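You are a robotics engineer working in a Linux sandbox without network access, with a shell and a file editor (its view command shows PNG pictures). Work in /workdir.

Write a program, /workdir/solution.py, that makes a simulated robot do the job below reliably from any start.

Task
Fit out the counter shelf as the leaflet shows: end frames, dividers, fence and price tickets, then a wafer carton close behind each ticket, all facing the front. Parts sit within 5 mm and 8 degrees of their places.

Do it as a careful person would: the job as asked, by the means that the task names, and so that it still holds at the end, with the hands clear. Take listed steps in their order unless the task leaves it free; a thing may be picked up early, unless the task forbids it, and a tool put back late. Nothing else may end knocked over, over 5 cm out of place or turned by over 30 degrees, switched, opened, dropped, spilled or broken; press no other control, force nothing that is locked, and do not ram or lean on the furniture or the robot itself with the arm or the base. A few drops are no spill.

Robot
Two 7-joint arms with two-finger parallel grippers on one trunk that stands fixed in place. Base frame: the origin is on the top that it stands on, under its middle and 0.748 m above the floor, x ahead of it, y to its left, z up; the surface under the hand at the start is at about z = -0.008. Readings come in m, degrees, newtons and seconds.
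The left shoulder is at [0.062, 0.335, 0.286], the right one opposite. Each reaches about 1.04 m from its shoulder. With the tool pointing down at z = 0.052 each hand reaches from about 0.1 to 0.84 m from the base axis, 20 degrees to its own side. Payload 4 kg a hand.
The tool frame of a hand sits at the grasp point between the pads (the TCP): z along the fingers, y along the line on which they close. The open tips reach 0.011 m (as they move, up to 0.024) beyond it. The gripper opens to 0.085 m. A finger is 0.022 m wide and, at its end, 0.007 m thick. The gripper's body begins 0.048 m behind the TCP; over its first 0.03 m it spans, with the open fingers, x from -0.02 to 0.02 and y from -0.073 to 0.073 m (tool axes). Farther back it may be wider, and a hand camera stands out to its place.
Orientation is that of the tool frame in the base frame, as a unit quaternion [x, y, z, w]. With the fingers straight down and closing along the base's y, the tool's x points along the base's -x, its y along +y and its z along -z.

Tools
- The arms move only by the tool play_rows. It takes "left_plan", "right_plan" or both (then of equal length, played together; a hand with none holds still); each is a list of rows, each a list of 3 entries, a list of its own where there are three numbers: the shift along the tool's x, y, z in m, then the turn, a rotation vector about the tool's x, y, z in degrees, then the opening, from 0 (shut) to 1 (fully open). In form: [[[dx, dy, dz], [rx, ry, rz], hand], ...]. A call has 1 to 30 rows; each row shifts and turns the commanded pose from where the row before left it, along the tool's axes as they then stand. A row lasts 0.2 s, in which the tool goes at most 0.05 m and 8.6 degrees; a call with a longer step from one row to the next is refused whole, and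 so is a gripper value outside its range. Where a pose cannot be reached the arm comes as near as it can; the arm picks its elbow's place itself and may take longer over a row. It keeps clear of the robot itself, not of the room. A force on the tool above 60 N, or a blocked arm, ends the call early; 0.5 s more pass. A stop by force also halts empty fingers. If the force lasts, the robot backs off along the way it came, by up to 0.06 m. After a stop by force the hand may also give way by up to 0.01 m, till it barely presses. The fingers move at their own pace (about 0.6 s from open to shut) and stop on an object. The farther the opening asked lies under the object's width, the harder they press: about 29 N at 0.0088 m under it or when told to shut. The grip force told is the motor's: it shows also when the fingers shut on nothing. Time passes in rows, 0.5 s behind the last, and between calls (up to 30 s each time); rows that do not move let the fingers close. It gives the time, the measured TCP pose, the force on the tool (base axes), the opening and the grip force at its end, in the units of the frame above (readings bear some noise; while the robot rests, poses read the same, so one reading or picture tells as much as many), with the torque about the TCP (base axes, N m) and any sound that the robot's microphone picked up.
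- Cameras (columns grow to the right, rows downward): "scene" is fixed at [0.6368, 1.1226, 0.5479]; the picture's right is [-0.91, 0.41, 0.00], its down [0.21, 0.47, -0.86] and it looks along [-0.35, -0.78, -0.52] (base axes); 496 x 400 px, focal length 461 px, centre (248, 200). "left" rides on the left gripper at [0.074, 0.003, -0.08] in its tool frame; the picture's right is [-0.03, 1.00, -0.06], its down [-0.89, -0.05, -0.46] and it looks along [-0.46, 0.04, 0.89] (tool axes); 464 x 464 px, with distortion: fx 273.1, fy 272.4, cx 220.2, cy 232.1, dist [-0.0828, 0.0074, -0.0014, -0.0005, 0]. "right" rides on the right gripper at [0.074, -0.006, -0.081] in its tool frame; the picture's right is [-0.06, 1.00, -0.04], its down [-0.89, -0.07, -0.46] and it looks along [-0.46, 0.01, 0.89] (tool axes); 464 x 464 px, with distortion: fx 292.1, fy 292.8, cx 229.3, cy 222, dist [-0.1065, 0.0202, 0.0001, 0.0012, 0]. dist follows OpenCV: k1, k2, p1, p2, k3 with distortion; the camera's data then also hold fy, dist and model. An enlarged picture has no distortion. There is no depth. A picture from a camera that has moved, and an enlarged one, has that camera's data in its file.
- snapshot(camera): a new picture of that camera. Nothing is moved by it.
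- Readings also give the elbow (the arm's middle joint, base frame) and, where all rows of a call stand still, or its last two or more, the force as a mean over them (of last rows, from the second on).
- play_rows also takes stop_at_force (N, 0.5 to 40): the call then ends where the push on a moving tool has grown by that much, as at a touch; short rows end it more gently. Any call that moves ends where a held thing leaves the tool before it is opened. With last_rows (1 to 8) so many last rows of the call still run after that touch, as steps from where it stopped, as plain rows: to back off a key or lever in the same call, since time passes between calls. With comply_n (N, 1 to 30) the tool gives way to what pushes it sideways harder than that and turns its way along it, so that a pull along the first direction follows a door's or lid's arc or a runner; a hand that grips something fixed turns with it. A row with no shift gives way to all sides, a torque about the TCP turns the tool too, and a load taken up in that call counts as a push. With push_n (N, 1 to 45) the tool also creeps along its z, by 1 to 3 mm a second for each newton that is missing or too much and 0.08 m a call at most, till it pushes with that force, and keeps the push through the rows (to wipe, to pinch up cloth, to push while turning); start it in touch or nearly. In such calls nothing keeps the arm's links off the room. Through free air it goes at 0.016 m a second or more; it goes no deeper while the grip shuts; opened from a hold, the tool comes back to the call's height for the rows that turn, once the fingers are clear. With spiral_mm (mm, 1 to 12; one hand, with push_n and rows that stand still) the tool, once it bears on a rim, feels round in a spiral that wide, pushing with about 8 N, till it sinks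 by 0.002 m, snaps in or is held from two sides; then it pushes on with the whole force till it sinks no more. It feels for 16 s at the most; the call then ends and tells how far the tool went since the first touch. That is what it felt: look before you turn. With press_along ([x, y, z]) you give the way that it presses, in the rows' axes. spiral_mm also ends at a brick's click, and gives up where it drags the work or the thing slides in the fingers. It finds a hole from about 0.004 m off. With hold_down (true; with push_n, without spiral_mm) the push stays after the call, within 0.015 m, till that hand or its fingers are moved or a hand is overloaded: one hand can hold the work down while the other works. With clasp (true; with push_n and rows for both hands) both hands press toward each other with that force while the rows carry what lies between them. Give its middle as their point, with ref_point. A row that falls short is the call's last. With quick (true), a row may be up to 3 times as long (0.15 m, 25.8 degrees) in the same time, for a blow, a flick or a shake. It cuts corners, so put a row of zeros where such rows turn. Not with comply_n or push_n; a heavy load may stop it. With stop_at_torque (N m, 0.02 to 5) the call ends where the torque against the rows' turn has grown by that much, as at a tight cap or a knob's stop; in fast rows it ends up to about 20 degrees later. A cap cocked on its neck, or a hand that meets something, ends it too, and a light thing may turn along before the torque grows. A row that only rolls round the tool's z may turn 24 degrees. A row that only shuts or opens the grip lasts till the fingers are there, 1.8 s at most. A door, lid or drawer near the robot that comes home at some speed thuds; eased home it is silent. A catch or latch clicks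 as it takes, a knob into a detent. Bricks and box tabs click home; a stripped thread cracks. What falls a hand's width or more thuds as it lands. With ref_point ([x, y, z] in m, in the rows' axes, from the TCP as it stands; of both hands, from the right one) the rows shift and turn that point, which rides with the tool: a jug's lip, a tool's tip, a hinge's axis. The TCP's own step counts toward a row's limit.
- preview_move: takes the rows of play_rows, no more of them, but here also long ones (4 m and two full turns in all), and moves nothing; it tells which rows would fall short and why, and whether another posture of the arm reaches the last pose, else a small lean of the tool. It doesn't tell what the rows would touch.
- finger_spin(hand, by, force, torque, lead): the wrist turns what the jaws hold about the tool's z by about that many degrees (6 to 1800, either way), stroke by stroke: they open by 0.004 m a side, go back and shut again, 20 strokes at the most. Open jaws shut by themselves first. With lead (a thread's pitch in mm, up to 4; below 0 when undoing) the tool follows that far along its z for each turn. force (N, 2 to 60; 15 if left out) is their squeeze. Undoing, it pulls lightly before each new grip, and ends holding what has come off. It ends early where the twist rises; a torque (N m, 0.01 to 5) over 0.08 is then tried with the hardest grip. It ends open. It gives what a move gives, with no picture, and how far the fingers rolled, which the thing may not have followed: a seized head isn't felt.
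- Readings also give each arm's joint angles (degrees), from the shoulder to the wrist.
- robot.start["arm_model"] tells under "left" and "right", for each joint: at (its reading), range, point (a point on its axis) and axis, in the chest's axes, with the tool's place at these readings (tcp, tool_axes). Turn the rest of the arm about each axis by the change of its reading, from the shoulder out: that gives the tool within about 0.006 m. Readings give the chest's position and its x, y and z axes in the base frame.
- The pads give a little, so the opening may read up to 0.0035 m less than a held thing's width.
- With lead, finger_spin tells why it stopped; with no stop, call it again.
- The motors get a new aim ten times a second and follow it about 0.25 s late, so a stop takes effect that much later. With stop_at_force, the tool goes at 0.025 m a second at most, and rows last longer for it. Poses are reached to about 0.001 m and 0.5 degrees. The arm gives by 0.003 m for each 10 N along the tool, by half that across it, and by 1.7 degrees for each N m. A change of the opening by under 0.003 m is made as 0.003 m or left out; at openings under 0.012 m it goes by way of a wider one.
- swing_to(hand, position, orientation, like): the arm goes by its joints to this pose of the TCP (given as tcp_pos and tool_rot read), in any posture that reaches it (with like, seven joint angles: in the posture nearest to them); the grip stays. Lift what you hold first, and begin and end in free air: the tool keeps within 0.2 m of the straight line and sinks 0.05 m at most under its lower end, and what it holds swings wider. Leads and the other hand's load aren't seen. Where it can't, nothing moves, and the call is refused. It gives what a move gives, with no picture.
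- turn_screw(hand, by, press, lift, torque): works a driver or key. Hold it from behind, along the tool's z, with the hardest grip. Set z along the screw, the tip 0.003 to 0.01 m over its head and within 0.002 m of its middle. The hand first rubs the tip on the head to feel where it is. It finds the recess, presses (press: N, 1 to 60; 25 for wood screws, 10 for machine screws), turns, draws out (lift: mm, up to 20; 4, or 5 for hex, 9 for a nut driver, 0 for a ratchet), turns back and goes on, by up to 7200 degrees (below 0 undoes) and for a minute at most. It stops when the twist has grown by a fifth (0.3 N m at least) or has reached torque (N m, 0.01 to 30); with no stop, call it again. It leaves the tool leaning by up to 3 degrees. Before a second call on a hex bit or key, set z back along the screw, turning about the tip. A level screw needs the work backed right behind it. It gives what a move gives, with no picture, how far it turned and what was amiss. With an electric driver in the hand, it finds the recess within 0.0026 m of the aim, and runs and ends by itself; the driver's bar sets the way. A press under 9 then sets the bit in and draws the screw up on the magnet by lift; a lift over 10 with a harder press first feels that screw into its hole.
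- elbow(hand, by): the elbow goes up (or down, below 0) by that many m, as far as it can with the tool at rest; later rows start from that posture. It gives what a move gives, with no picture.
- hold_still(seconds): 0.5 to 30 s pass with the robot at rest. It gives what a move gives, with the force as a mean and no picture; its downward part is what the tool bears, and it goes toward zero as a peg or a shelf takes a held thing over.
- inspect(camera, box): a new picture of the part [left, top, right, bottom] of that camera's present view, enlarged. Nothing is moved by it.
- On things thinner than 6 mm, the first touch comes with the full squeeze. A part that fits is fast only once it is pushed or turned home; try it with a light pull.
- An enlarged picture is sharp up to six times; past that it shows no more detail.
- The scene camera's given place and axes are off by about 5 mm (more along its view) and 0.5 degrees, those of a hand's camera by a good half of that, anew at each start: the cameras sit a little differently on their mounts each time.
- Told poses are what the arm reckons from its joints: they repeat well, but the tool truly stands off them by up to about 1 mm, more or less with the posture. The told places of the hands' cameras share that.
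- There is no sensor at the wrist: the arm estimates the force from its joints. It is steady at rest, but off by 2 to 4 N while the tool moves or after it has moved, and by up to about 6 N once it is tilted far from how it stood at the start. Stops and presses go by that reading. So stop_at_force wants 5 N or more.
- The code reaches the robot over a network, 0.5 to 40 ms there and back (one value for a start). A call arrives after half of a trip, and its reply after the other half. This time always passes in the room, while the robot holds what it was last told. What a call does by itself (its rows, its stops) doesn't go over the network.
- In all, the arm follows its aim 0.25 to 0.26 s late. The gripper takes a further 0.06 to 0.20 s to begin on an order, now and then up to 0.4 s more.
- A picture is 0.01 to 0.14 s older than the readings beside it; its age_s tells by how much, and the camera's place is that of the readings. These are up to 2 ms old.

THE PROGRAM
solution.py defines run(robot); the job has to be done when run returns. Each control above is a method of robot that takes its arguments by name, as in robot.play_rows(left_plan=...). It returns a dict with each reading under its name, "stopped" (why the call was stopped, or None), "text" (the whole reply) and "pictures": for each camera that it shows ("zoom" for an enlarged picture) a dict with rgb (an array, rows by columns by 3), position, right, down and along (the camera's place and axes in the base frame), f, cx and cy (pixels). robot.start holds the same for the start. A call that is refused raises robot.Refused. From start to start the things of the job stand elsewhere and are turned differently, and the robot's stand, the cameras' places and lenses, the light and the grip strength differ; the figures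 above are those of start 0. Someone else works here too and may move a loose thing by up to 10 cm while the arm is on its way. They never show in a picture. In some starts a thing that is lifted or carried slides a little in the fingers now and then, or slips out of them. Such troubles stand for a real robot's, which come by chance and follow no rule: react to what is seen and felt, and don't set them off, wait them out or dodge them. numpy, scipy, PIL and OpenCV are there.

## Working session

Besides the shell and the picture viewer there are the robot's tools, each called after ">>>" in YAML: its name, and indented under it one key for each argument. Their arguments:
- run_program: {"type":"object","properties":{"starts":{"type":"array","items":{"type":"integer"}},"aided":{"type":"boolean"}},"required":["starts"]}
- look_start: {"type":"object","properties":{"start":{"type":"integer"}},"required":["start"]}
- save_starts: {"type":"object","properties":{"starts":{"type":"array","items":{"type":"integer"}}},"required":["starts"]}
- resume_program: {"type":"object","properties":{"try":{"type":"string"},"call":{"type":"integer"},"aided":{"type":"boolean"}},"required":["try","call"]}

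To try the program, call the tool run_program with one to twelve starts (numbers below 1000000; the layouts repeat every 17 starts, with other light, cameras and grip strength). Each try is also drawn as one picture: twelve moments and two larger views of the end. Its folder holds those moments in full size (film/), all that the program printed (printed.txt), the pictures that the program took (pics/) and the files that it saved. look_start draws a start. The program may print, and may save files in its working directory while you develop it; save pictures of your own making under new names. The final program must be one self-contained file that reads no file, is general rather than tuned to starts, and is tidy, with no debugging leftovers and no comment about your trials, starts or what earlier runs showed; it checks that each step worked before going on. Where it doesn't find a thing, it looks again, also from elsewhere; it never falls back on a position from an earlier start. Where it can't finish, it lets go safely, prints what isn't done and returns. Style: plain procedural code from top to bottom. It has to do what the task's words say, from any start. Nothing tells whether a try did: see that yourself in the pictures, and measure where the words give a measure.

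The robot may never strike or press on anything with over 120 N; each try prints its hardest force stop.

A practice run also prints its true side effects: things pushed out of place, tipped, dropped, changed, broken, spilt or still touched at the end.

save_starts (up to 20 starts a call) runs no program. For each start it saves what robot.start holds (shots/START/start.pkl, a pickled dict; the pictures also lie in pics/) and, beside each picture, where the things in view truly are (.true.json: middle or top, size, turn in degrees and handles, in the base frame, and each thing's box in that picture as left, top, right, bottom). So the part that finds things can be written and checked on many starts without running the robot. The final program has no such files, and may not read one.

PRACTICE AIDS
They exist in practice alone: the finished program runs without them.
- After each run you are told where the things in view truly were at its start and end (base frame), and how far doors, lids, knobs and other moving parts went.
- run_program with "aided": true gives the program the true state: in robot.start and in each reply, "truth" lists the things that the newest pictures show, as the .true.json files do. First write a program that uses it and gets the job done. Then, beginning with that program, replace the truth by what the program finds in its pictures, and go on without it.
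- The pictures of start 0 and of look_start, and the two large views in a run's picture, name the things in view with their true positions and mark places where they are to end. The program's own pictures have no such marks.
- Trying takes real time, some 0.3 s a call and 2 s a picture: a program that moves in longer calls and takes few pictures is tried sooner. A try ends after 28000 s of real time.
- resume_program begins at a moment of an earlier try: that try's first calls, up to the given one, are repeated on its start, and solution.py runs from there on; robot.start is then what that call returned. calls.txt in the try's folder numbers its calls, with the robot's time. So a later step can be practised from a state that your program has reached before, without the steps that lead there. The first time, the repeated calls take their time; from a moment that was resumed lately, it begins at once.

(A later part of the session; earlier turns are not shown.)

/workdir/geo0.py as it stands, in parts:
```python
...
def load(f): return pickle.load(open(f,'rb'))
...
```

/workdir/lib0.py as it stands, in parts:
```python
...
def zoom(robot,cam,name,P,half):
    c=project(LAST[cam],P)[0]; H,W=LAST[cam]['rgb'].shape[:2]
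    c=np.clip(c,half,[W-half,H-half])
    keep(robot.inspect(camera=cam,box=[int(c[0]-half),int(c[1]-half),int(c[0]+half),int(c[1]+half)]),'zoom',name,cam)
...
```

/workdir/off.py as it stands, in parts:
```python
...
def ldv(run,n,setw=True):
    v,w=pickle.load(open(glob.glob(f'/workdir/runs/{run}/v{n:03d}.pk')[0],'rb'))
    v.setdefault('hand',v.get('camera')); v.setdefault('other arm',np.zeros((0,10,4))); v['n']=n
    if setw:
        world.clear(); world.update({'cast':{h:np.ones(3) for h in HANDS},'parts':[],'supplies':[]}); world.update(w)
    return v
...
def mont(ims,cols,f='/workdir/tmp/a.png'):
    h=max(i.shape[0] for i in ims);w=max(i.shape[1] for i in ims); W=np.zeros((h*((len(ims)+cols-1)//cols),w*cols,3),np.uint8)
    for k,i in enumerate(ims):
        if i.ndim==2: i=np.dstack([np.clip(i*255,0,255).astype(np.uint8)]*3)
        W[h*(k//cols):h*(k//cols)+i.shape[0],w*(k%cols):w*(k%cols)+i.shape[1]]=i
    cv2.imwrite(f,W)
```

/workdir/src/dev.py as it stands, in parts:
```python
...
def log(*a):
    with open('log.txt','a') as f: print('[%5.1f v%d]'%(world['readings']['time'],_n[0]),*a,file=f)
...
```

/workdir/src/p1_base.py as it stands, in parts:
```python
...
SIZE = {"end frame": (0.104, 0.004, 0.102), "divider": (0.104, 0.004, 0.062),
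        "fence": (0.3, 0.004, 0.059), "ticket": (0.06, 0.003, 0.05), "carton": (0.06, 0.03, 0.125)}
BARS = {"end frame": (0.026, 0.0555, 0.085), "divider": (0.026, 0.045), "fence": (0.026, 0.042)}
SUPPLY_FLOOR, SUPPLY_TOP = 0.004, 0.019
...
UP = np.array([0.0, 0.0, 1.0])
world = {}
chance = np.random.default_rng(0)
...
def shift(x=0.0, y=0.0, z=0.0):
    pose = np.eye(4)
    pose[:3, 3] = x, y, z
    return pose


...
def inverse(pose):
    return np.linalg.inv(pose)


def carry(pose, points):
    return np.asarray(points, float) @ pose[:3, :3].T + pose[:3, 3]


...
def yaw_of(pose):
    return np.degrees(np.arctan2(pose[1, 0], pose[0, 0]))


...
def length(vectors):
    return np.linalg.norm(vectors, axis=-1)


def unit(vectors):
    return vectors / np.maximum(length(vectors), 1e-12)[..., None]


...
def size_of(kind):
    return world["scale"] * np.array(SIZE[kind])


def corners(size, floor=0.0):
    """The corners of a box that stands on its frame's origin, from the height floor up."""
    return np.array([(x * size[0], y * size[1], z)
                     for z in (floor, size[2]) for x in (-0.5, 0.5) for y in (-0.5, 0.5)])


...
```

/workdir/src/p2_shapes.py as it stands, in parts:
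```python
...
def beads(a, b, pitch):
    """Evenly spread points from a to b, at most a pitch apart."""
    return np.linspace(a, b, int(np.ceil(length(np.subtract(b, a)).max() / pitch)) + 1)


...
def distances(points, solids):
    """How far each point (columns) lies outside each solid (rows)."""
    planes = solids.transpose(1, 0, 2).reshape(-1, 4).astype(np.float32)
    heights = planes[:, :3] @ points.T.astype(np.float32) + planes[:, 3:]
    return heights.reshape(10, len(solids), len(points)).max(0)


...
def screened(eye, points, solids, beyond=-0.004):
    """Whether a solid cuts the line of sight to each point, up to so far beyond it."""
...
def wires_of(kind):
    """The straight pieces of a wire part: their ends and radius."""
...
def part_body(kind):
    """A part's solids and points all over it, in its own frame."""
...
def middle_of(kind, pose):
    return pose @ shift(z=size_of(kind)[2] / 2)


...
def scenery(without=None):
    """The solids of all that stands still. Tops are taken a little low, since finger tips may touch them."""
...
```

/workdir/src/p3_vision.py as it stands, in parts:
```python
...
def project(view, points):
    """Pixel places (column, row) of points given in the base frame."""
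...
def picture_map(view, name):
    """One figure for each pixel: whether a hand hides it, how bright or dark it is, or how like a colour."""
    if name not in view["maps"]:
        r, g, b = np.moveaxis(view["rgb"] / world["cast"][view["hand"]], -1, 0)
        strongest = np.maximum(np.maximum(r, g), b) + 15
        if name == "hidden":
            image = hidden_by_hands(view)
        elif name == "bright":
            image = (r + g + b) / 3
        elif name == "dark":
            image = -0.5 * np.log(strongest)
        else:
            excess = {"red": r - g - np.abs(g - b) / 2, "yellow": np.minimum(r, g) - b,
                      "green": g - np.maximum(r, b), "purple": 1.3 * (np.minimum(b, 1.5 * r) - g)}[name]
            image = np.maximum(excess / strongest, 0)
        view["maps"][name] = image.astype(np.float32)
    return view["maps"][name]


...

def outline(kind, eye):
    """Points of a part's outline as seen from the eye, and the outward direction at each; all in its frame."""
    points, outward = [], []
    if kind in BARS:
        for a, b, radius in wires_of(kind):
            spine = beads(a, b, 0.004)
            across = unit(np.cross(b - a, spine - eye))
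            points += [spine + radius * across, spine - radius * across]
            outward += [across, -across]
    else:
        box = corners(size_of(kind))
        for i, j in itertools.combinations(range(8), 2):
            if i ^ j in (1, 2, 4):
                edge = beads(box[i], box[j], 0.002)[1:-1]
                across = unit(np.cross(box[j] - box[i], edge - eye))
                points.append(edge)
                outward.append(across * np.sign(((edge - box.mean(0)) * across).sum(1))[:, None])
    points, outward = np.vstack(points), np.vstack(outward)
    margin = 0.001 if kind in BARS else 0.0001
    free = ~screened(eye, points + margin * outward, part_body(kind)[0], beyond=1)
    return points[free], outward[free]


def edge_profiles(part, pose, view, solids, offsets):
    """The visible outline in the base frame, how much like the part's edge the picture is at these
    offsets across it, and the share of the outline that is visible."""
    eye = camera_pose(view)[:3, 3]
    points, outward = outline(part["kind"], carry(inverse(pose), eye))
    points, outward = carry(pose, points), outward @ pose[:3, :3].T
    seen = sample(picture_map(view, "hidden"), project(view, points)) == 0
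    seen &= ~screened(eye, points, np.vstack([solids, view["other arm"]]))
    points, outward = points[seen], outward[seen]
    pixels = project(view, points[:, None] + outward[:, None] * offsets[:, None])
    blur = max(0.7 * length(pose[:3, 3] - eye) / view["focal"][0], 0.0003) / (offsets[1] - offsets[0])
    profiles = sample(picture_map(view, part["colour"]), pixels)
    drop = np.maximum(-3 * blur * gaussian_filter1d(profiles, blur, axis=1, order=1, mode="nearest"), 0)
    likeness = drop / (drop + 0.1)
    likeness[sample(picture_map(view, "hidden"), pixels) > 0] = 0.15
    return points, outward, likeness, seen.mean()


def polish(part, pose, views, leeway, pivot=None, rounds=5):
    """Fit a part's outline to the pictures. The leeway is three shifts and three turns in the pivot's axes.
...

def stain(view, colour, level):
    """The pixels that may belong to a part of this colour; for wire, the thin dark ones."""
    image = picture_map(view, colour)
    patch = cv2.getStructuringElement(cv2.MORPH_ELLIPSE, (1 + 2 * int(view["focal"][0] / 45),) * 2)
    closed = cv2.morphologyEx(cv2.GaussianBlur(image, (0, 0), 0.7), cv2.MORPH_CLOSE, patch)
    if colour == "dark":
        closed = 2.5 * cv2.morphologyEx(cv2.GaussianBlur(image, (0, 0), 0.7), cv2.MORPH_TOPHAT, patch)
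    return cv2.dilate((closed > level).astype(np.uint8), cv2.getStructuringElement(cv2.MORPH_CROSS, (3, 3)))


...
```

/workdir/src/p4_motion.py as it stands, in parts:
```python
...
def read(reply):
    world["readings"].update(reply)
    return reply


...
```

```bash
cd /workdir; cat > tmp/t3.py <<'E'
exec(open('/workdir/off.py').read())
ims=[]
for run in sys.argv[1:]:
  for n in (20,24):
    v=ldv(run,n); ims.append(v['rgb'][:,:,::-1].copy())
    for c in ('yellow','green'): ims.append(picture_map(v,c)*1.3)
    L=np.log(v['rgb']+12.0).astype(np.float32); L=cv2.GaussianBlur(L,(0,0),0.7)
    g=np.sqrt((cv2.Sobel(L,-1,1,0)**2+cv2.Sobel(L,-1,0,1)**2).sum(2))/8
    ims.append(g/(g+0.1)); print(world['cast'])
mont(ims,4)
E
python3 tmp/t3.py 014_start4 014_start7
```

```text
{'left': array([1.0205, 1.04  , 0.9495]), 'right': array([0.9959, 1.0366, 0.9714])}
{'left': array([1.0205, 1.04  , 0.9495]), 'right': array([0.9959, 1.0366, 0.9714])}
{'left': array([1.1084, 0.9538, 0.9452]), 'right': array([1.1098, 0.9487, 0.9467])}
{'left': array([1.1084, 0.9538, 0.9452]), 'right': array([1.1098, 0.9487, 0.9467])}
```

View /workdir/tmp/a.png

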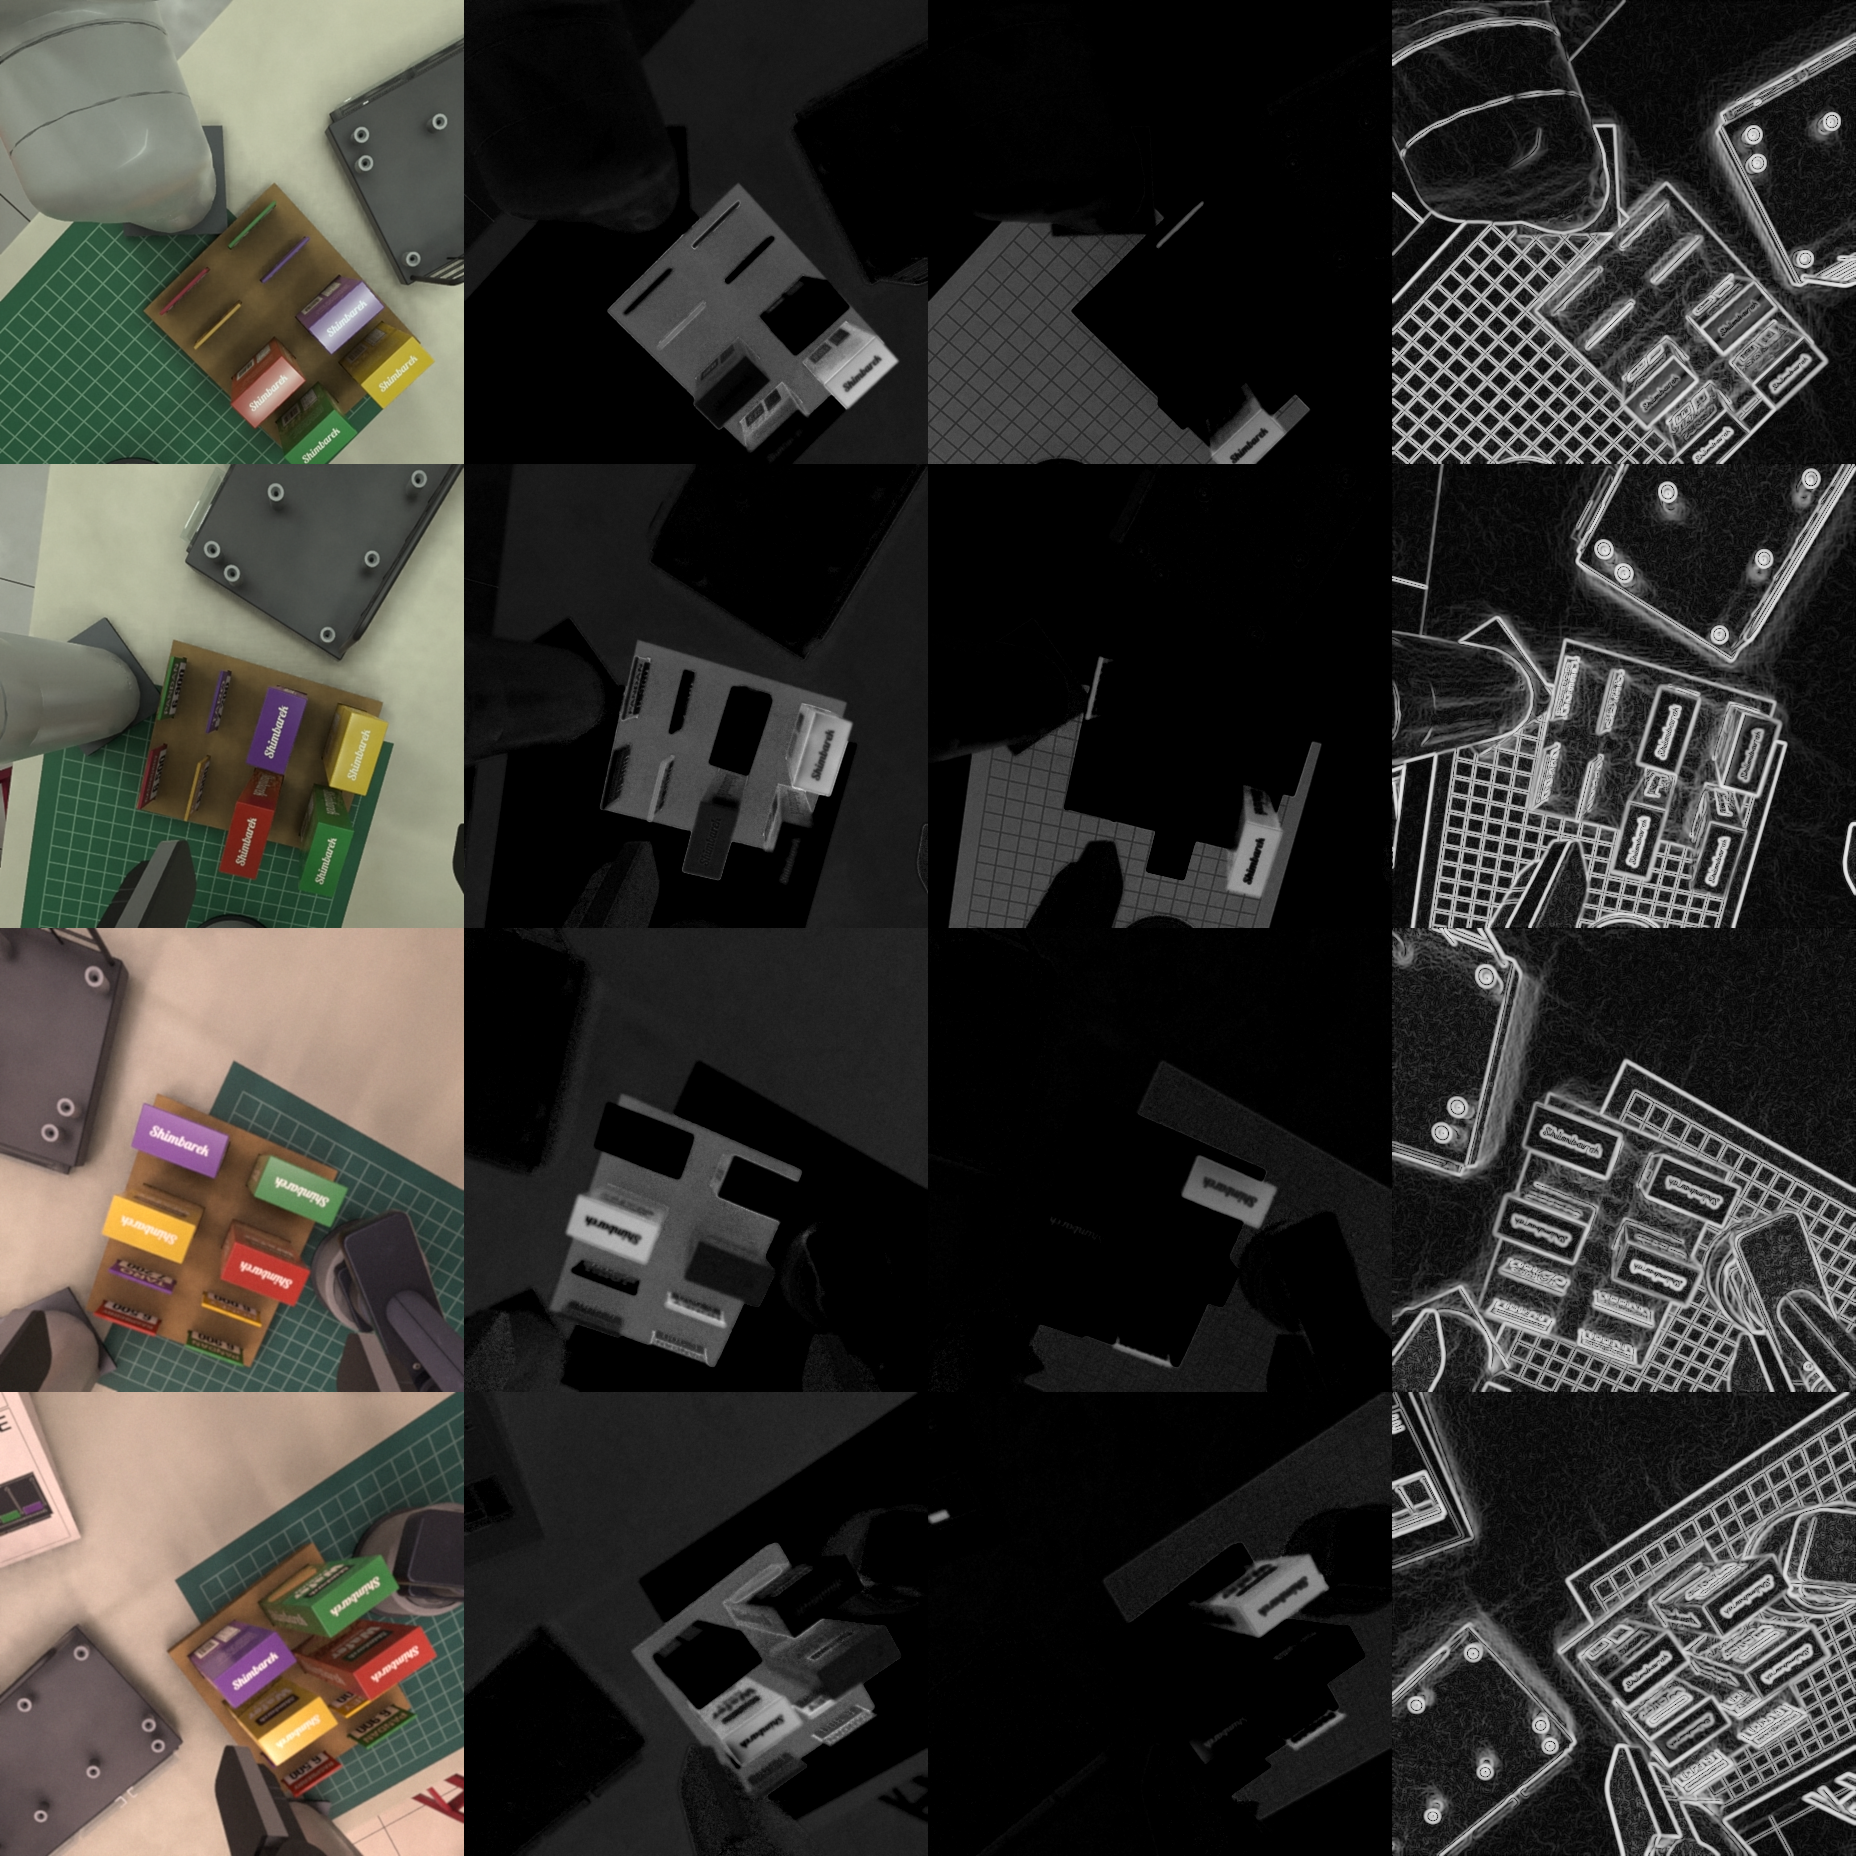

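```bash
cd /workdir; ls runs | tr '\n' ' '; ls runs/013_start0/pics runs/012_start0/pics | tr '\n' ' '; for d in runs/00[1-9]*; do echo -n "$d $(ls $d/pics 2>/dev/null| grep -c png); "; done
```

```text
002_start0 003_start0 004_start0 005_start0 006_start0 007_start0 007_start7 008_start1 008_start10 008_start11 008_start12 008_start16 008_start4 008_start5 008_start8 009_start0 009_start8 010_start1 010_start10 010_start11 010_start2 010_start3 010_start4 010_start5 010_start6 010_start7 010_start9 011_start0 012_start0 013_start0 014_start118 014_start12 014_start27 014_start4 014_start45 014_start7 runs/012_start0/pics: 000_left.json 000_left.png 000_right.json 000_right.png 000_scene.json 000_scene.png 001_left.json 001_left.png 002_right.json 002_right.png 003_scene.json 003_scene.png 020_left.json 020_left.png 024_left.json 024_left.png 027_left.json 027_left.png 032_left.json 032_left.png 033_left.json 033_left.png 036_left.json 036_left.png 042_left.json 042_left.png 043_scene.json 043_scene.png 044_left.json 044_left.png 045_right.json 045_right.png 049_scene.json 049_scene.png 050_left.json 050_left.png 051_right.json 051_right.png 062_zoom.json 062_zoom.png 063_right.json 063_right.png 064_left.json 064_left.png  runs/013_start0/pics: 000_left.json 000_left.png 000_right.json 000_right.png 000_scene.json 000_scene.png 001_left.json 001_left.png 002_right.json 002_right.png 003_scene.json 003_scene.png 020_left.json 020_left.png 024_left.json 024_left.png 027_left.json 027_left.png 032_left.json 032_left.png 033_left.json 033_left.png 036_left.json 036_left.png 042_left.json 042_left.png 043_scene.json 043_scene.png 044_left.json 044_left.png 045_right.json 045_right.png 049_scene.json 049_scene.png 050_left.json 050_left.png 051_right.json 051_right.png 062_zoom.json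 062_zoom.png 063_right.json 063_right.png 064_left.json 064_left.png 069_scene.json 069_scene.png 070_left.json 070_left.png 071_right.json 071_right.png 081_right.json 081_right.png 093_scene.json 093_scene.png 094_left.json 094_left.png 095_right.json 095_right.png 103_right.json 103_right.png 104_zoom.json 104_zoom.png 107_scene.json 107_scene.png 108_left.json 108_left.png 109_right.json 109_right.png 110_right.json 110_right.png 118_right.json 118_right.png 122_right.json 122_right.png 125_right.json 125_right.png 126_right.json 126_right.png 135_right.json 135_right.png 136_right.json 136_right.png runs/002_start0 3; runs/003_start0 17; runs/004_start0 19; runs/005_start0 46; runs/006_start0 3; runs/007_start0 19; runs/007_start7 19; runs/008_start1 19; runs/008_start10 19; runs/008_start11 19; runs/008_start12 19; runs/008_start16 19; runs/008_start4 13; runs/008_start5 19; runs/008_start8 19; runs/009_start0 79; runs/009_start8 79; 
```

```bash
cd /workdir; python3 - <<'E'
exec(open('/workdir/off.py').read())
fs=['runs/013_start0/pics/%s.png'%n for n in('081_right','104_zoom','122_right','126_right')]+sorted(glob.glob('runs/005_start0/pics/*zoom.png'))[-8:]
print(fs)
mont([cv2.imread(f) for f in fs],4)
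E
```

```text
['runs/013_start0/pics/081_right.png', 'runs/013_start0/pics/104_zoom.png', 'runs/013_start0/pics/122_right.png', 'runs/013_start0/pics/126_right.png', 'runs/005_start0/pics/063_zoom.png', 'runs/005_start0/pics/080_zoom.png', 'runs/005_start0/pics/081_zoom.png', 'runs/005_start0/pics/082_zoom.png', 'runs/005_start0/pics/083_zoom.png', 'runs/005_start0/pics/091_zoom.png', 'runs/005_start0/pics/092_zoom.png', 'runs/005_start0/pics/093_zoom.png']
```

View /workdir/tmp/a.png

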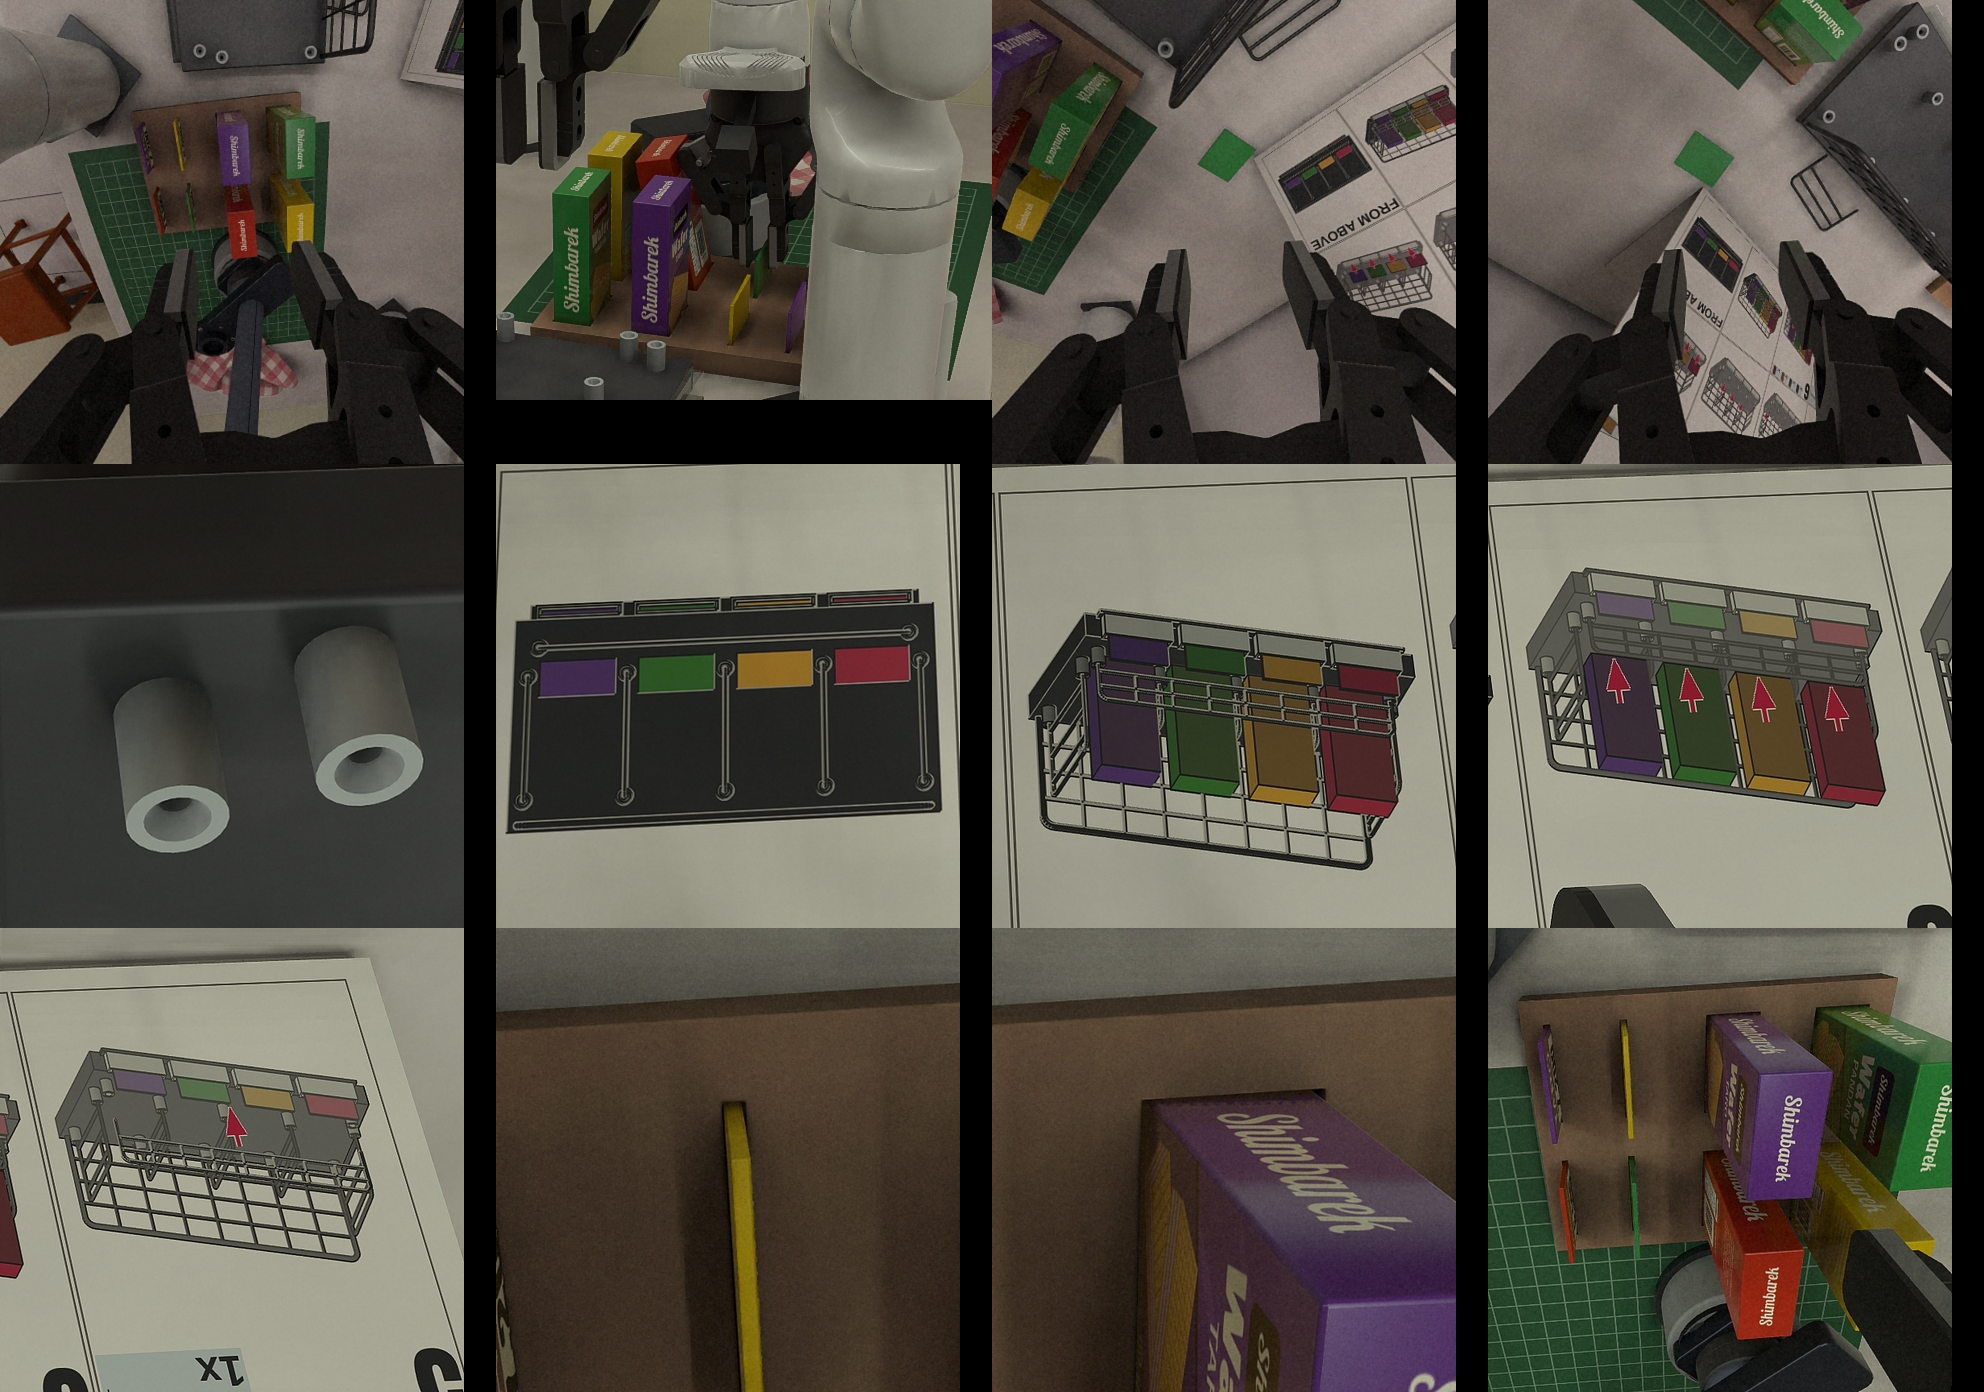

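```bash
cd /workdir; cp -r src /tmp/src_bak1; python3 - <<'E'
s=open('src/p3_vision.py').read()
s=s.replace('''            image = np.maximum(excess / strongest, 0)
''','''            image = np.maximum(excess / 150, 0)
''').replace('''        strongest = np.maximum(np.maximum(r, g), b) + 15
''','').replace("image = -0.5 * np.log(strongest)","image = -0.5 * np.log(np.maximum(np.maximum(r, g), b) + 15)")
a=s.index('def outline('); b=s.index('def edge_profiles')
s=s[:a]+'''def face_edges(kind, normal):
    """The four edges of a box's face, each as a row of points in the part's frame."""
    box = corners(size_of(kind))
    face = box[(box - box.mean(0)) @ normal > 0][[0, 1, 3, 2]]
    return [beads(a, b, 0.002)[1:-1] for a, b in zip(face, np.roll(face, 1, 0)) if length(a - b) > 0.005]


def outline(kind, eye, up):
    """Points of a part's outline as seen from the eye, and the outward direction at each; all in its frame.

    Of a box, the upper face stands out by its light, and faces seen at a flat angle lose their colour.
    """
    points, outward = [np.zeros((0, 3))], [np.zeros((0, 3))]
    if kind in BARS:
        for a, b, radius in wires_of(kind):
            spine = beads(a, b, 0.004)
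            across = unit(np.cross(b - a, spine - eye))
            for side in (across, -across):
                free = ~screened(eye, spine + (radius + 0.001) * side, part_body(kind)[0], beyond=1)
                points.append((spine + radius * side)[free])
                outward.append(side[free])
    else:
        for normal in np.vstack([np.eye(3), -np.eye(3)]):
            edges = face_edges(kind, normal)
            middle, upper = np.vstack(edges).mean(0), normal @ up == np.abs(up).max()
            for edge in edges if normal @ unit(eye - middle) > (0.1 if upper else 0.45) else []:
                across = unit(np.cross(edge[-1] - edge[0], edge - eye))
                across *= np.sign(((edge - middle) * across).sum(1))[:, None]
                free = upper | ~screened(eye, edge + 0.0001 * across, part_body(kind)[0], beyond=1)
                points.append(edge[free])
                outward.append(across[free])
    return np.vstack(points), np.vstack(outward)


'''+s[b:]
s=s.replace('outline(part["kind"], carry(inverse(pose), eye))','outline(part["kind"], carry(inverse(pose), eye), pose[2, :3])')
a=s.index('def stain(')
s=s[:a]+'''def traces(view, colour, level):
    """The pixels that may lie on a wire, or on the edge of a face of this colour."""
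    image = cv2.GaussianBlur(picture_map(view, colour), (0, 0), 0.7)
    patch = cv2.getStructuringElement(cv2.MORPH_ELLIPSE, (1 + 2 * int(view["focal"][0] / 45),) * 2)
    cross = cv2.getStructuringElement(cv2.MORPH_CROSS, (3, 3))
    if colour == "dark":
        return cv2.dilate(cv2.morphologyEx(image, cv2.MORPH_TOPHAT, patch), cross) > level
    return cv2.morphologyEx(image, cv2.MORPH_GRADIENT, np.ones((3, 3), np.uint8)) > level


def carve(part, views, middle, heights, level):
    """The points of free space round middle that lie on such traces in most of the pictures."""
    pitch = 0.0025
    ticks = np.arange(-0.24, 0.24, pitch)
    layer = np.stack(np.meshgrid(ticks + middle[0], ticks + middle[1], [world["counter"]]), -1).reshape(-1, 3)
    verdicts = [np.where(picture_map(view, "hidden") > 0, 0, 2.0 * traces(view, part["colour"], level) - 1)
                for view in views]
    solids, cloud = scenery(without=part), []
    for height in np.arange(*heights, pitch):
        points, hits, misses = layer + height * UP, np.zeros(len(layer)), np.zeros(len(layer))
        for view, verdict in zip(views, verdicts):
            columns, rows = np.clip(project(view, points) + 0.5, 0, len(verdict) - 1).astype(int).T
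            hits, misses = hits + (verdict[rows, columns] > 0), misses + (verdict[rows, columns] < 0)
            alive = misses <= len(views) // (5 if part["kind"] in BARS else 3)
            points, hits, misses = points[alive], hits[alive], misses[alive]
        points = points[hits >= 3 + (misses > 0)]
        cloud.append(points[distances(points, solids).min(0) > 0.0025])
    return np.vstack(cloud)


def nestle(kind, model, cloud, upright):
    """Different poses of the part at which these of its points lie within the cloud, the best first."""
    tree, count = cKDTree(cloud), 1000
    model = model[chance.choice(len(model), 48, replace=False)] - size_of(kind)[2] / 2 * UP
    turns = Rotation.from_quat(chance.normal(size=(count, 4)) * ((0, 0, 1, 1) if upright else 1)).as_matrix()
    middles = cloud[chance.integers(len(cloud), size=count)] - turns @ model.mean(0)
    if upright:
        middles[:, 2] = world["counter"] + SUPPLY_FLOOR + size_of(kind)[2] / 2
    free = np.array([1, 1, 0 if upright else 1])
    for radius in np.geomspace(0.03, 0.004, 16):
        points = model @ turns.transpose(0, 2, 1) + middles[:, None]
        misses, nearest = tree.query(points, eps=0.3, distance_upper_bound=3 * radius)
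        weights = (1e-9 + 1 / (1 + (misses / radius) ** 2))[..., None]
        weights /= weights.sum(1, keepdims=True)
        targets = points + (cloud[nearest % len(cloud)] - points) * free
        source, target = (weights * points).sum(1), (weights * targets).sum(1)
        overlap = ((targets - target[:, None]) * weights * free).transpose(0, 2, 1) @ ((points - source[:, None]) * free)
        left, _, right = np.linalg.svd(overlap + np.diag(1.0 - free) + 1e-7 * np.eye(3))
        left[:, :, 2] *= np.linalg.det(left @ right)[:, None]
        turns = left @ right @ turns
        middles = (left @ right @ (middles - source)[..., None])[..., 0] + target
    underside = (kind not in BARS) & (turns[:, 2] @ model.mean(0) < 0)
    poses, taken = [], []
    for i in np.argsort(np.clip(misses, 0.002, 0.006).mean(1) + underside)[:300]:
        if all(other.query(points[i])[0].max() > 0.008 for other in taken):
            pose = shift(*middles[i])
            pose[:3, :3] = turns[i]
            poses.append(pose @ shift(z=-size_of(kind)[2] / 2))
            taken.append(cKDTree(carry(poses[-1], part_body(kind)[1])))
    return poses


def detect(part, views, middle, upright):
    """The pose of a part somewhere round middle, or None. Upright means as it stands in the supply."""
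    kind, heights = part["kind"], (0.002, 0.2)
    leeway = (0.004, 0.004, 0.001, 3, 0.3, 4) if upright else (0.005, 0.005, 0.005, 8, 6, 6)
    if kind == "fence":
        leeway = (*leeway[:4], leeway[4] / 3, leeway[5] / 3)
    if kind in BARS:
        models = [part_body(kind)[1]]
    elif upright:
        models, heights = [np.vstack(face_edges(kind, UP))], SUPPLY_FLOOR + size_of(kind)[2] + np.array([-0.002, 0.003])
    else:
        models = [np.vstack(face_edges(kind, normal)) for normal in np.eye(3)[kind == "ticket":]]
    best, found = 0.0, None
    for level in (0.17, 0.12, 0.24, 0.08):
        cloud = carve(part, views, middle, heights, level)
        for model in models if len(cloud) > 30 else []:
            for pose in nestle(kind, model, cloud, upright)[:5]:
                pose, match, seen = polish(part, pose, views, leeway, rounds=3)
                inside = distances(carry(pose, part_body(kind)[1]), scenery(without=part)).min(0) < 0.001
                score = match * min(1, 0.6 + seen) - inside.mean()
                if DBG: print('    ',level,len(cloud),middle_of(kind,pose)[:3,3],round(yaw_of(pose)),round(match,2),round(seen,2),round(score,2))
                if score > best:
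                    best, found = score, pose
        if best > 0.8:
            break
    return found if best > 0.6 else None
'''
s=s.replace("return points, outward, likeness, seen.mean()","return points, outward, likeness, seen.sum() / max(len(seen), 1)")
open('src/p3_vision.py','w').write(s)
o=open('off.py').read()
if 'DBG' not in o: open('off.py','w').write(o+"import os\nDBG=int(os.environ.get('DBG',0))\n")
E
(DBG=1 python3 tmp/t2.py 014_start4 i > tmp/o1.txt &  python3 tmp/t2.py 014_start7 i > tmp/o2.txt; wait); cat tmp/o1.txt tmp/o2.txt | sed 's/np.float64//; s/array//'
```

```text
     0.17 98 [0.1448 0.1467 0.0609] -138 1.0 0.78 1.0
     0.17 98 [0.1447 0.1467 0.0611] 41 1.0 0.78 1.0
carton red (([ 0.6, -0. ,  0.3]), (-0.4), 180) [-0.0012  0.0012] 0.92 0.82 1.3
     0.17 153 [0.2538 0.1577 0.0609] 42 0.84 0.68 0.84
     0.17 153 [0.2538 0.1574 0.0609] -139 0.84 0.68 0.84
     0.17 153 [0.2523 0.1383 0.0613] -44 0.3 0.67 0.3
     0.17 153 [0.2543 0.1571 0.0612] -137 0.84 0.68 0.84
     0.17 153 [0.2531 0.1578 0.0607] -139 0.84 0.68 0.84
carton yellow (([ 0.1, -0.8,  0.1]), (0.3), -180) [-0.0146  0.0153] 0.84 0.68 2.0
     0.12 104 [0.1876 0.0985 0.0604] -138 0.9 0.5 0.9
     0.12 104 [0.1852 0.1032 0.0604] -12 0.23 0.52 0.23
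     0.12 104 [0.1879 0.0982 0.0607] 42 0.9 0.49 0.9
     0.12 104 [0.1879 0.0978 0.0605] 43 0.9 0.49 0.9
     0.12 104 [0.1845 0.1047 0.0604] 7 0.26 0.54 0.26
carton green (([ 0.9, -1. , -0.4]), (-0.0), 180) [-0.0118  0.0144] 0.9 0.49 2.0
     0.17 105 [0.2102 0.2066 0.0606] -140 1.0 0.89 1.0
     0.17 105 [0.2107 0.206  0.0609] -140 1.0 0.89 1.0
carton purple (([-0.9,  0.8, -0.5]), (-0.1), 180) [ 0.0106 -0.0121] 1.0 0.89 1.1
     0.17 74 [0.0697 0.2259 0.0234] -138 0.89 1.0 0.89
     0.17 74 [0.0779 0.2328 0.0232] -138 0.86 1.0 0.86
ticket red (([-2.2, -1.8, -0.8]), (-0.3), 180) [-0.001 -0.   ] 0.89 1.0 1.0
     0.12 68 [0.1011 0.1937 0.0232] 42 0.96 1.0 0.96
ticket yellow (([-1. , -1.3, -0.7]), (-0.4), 0) [-0.0134  0.0159] 0.96 1.0 0.9
     0.12 57 [0.1384 0.2869 0.0232] 42 1.0 0.83 1.0
ticket green (([-0.8, -0.1, -1.2]), (-0.4), 0) [-0.0011  0.0026] 1.0 0.83 0.9
     0.17 78 [0.1706 0.2563 0.023 ] 42 0.97 0.89 0.97
ticket purple (([ 2.8,  2.3, -1.2]), (-0.2), 0) [-0.0017  0.0021] 0.97 0.89 0.5
carton red (([-0.4,  2.2, -0.2]), (0.0), 0) [ 0.0196 -0.0232] 0.99 0.97 1.1
carton yellow (([ 1. , -0.7,  0.3]), (-0.1), 0) [-0.0039  0.0068] 0.9 0.97 1.2
carton green (([ 1.1, -0.3, -0.4]), (-0.0), 0) [-0.0119  0.0147] 1.0 0.92 1.4
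carton purple (([ 0.8,  0. , -1.1]), (-0.1), 180) [-0.0071  0.0063] 1.0 1.0 1.3
ticket red (([ 0.7,  0.1, -1.4]), (0.4), 0) [ 0.0049 -0.005 ] 0.82 0.8 0.8
ticket yellow (([ 1.9,  3.1, -0.9]), (-0.0), 0) [ 0.0245 -0.0272] 0.95 0.73 0.8
ticket green (([-0. ,  1.4, -0.5]), (-0.1), 0) [ 0.0427 -0.0459] 0.72 0.64 1.6
ticket purple (([ 0.5,  0.5, -0.9]), (-0.0), 180) [ 0.0116 -0.0133] 0.98 0.69 0.7
```

```bash
cd /workdir; python3 - <<'E'
s=open('src/p3_vision.py').read()
s=s.replace('''    return [beads(a, b, 0.002)[1:-1] for a, b in zip(face, np.roll(face, 1, 0)) if length(a - b) > 0.005]''','''    return [np.linspace(a + 0.001 * unit(b - a), b + 0.001 * unit(a - b), 6 + int(length(a - b) / 0.003))
            for a, b in zip(face, np.roll(face, 1, 0))]''')
open('src/p3_vision.py','w').write(s)
s=open('tmp/t2.py').read()
s+='''pickle.dump(world['parts'],open('/workdir/tmp/parts_%s.pk'%run,'wb'))
'''
open('tmp/t2.py','w').write(s)
E
for p in "4 7" "12 27" "45 118"; do for n in $p; do python3 tmp/t2.py 014_start$n i > tmp/o$n.txt & done; wait; done; for n in 4 7 12 27 45 118; do cat tmp/o$n.txt | sed 's/np.float64//; s/array//; s/) \[.*\]/)/'; done
cat > tmp/t4.py <<'E'
exec(open('/workdir/off.py').read())
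rows=[]
for n in (4,7,12,27,45,118):
    run='014_start%d'%n; I=[ldv(run,k) for k in range(20,26)]; world['parts']=pickle.load(open('/workdir/tmp/parts_%s.pk'%run,'rb'))
    for p in world['parts']:
        s=size_of(p['kind'])
        for side in(-1,1):
            x,z=np.meshgrid(np.linspace(-.55,.55,110)*s[0]*-side,np.linspace(1.02,-0.02,int(SIZE[p['kind']][2]*1733))*s[2]); P=carry(p['pose'],np.stack([x,0*x+side*s[1]/2,z],-1))
            v=max(I,key=lambda v:side*p['pose'][:3,1]@unit(v['told'][:3,3]-P.mean((0,1))))
            px=project(v,P).astype(np.float32); rows.append(cv2.remap(v['rgb'][:,:,::-1].copy(),px[...,0],px[...,1],cv2.INTER_CUBIC))
mont(rows,16)
E
python3 tmp/t4.py
```

```text
carton red (([ 0.7, -0.2,  0.2]), (-0.2), 180) 0.92 0.82 1.6
carton yellow (([-0. , -0.6,  0.4]), (-0.1), 180) 0.86 0.68 1.3
carton green (([ 0.7, -0.4, -0.4]), (-0.3), 180) 0.91 0.49 1.8
carton purple (([-0.9,  0.9, -0.3]), (-0.1), 180) 1.0 0.89 0.9
ticket red (([ 0.1,  0.1, -0.7]), (-0.4), 0) 0.94 1.0 1.0
ticket yellow (([-0.4, -0.3, -0.4]), (-0.4), 0) 0.97 1.0 0.9
ticket green (([-0.8,  0.3, -1. ]), (-0.3), 0) 1.0 0.83 0.9
ticket purple (([ 0.1, -0.1, -1. ]), (-0.2), 180) 1.0 0.91 0.9
carton red (([-0.2,  2. , -0.5]), (-0.2), 0) 0.99 0.96 1.1
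carton yellow (([ 1.1, -0.7,  0.2]), (-0.1), 180) 0.91 0.97 1.1
carton green (([ 1.2, -0.3, -0.5]), (0.2), 0) 1.0 0.92 1.1
carton purple (([ 0.9, -0.3, -0.9]), (-0.1), 180) 1.0 1.0 1.2
ticket red (([ 0.5,  0.4, -1.6]), (0.2), -180) 0.84 0.78 0.9
ticket yellow (([ 0.7,  0.5, -0.6]), (0.2), -180) 0.97 0.72 1.0
ticket green (([-0.5,  1.4, -0.2]), (-0.1), 0) 0.75 0.64 1.7
ticket purple (([ 1. ,  0.3, -1.4]), (0.0), -180) 0.98 0.7 1.0
carton red (([-0. ,  1.3, -0.7]), (0.4), -180) 1.0 1.0 1.2
carton yellow (([ 0.6, -1.1, -1. ]), (0.5), -179) 0.94 1.0 1.1
carton green (([ 0.3, -0.7, -1. ]), (0.3), -180) 1.0 1.0 1.2
carton purple (([-0.2,  0.9, -0.6]), (0.4), 0) 1.0 0.96 1.1
ticket red (([-0. ,  0.4, -0.2]), (0.3), 0) 1.0 1.0 0.8
ticket yellow (([-0.7,  0.4, -0.3]), (0.3), 0) 1.0 1.0 0.9
ticket green (([-1. ,  0.6, -0.3]), (0.1), -180) 1.0 1.0 0.9
ticket purple (([-0.8,  0.9, -0.5]), (0.1), 0) 1.0 1.0 0.8
carton red (([ 0.9, -1.2,  0.1]), (-0.4), 180) 1.0 1.0 1.1
carton yellow (([ 2. , -2.1, -0.3]), (-0.4), 0) 1.0 0.99 1.2
carton green (([ 1.1, -1.3, -0.1]), (-0.3), 180) 1.0 1.0 1.1
carton purple (([ 1.3, -1.2, -0.4]), (-0.3), 180) 1.0 0.95 1.1
ticket red no truth [-0.0512  0.0623] 0.83 0.94 1.1
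ticket yellow (([-0.5, -0.2, -0.9]), (-0.5), 179) 0.96 0.75 0.8
ticket green no truth [ 0.0265 -0.0334] 0.88 0.88 0.9
ticket purple no truth [ 0.0083 -0.0103] 0.96 0.78 0.9
carton red (([-0.7,  0.5,  0.2]), (-0.1), 180) 1.0 1.0 1.1
carton yellow (([-0.3,  0.1,  0.7]), (-0.1), 0) 1.0 0.92 1.3
carton green (([ 0.1, -0.4, -0.3]), (0.2), -180) 0.99 1.0 0.9
carton purple (([ 0.8, -0. , -0.2]), (-0.3), 0) 0.99 1.0 1.1
ticket red no truth [ 0.004  -0.0021] 0.84 1.0 1.1
ticket yellow (([-0.6,  0.5,  0.1]), (-0.0), 0) 1.0 1.0 1.0
ticket green no truth [ 0.0217 -0.0195] 0.7 1.0 1.1
ticket purple no truth [-0.0075  0.0016] 1.0 1.0 0.9
carton red (([ 0.8, -0.4, -0.2]), (0.2), -180) 0.96 1.0 1.4
carton yellow (([ 1.2, -1.7, -0.3]), (-0.1), 0) 1.0 0.91 1.1
carton green (([-1.2,  0.7, -0.9]), (-0.2), 180) 0.9 0.59 1.0
carton purple (([-1.4,  0.7, -1.1]), (0.5), -180) 0.99 0.77 1.0
ticket red (([ 0. ,  0.3, -0.6]), (0.2), 0) 1.0 1.0 1.0
ticket yellow (([-0.6, -0.2, -0.3]), (0.4), 0) 1.0 1.0 1.1
ticket green no truth [-0.0041 -0.0005] 1.0 1.0 0.9
ticket purple (([-0.5,  0.1, -0.7]), (0.5), -180) 1.0 1.0 0.9
```

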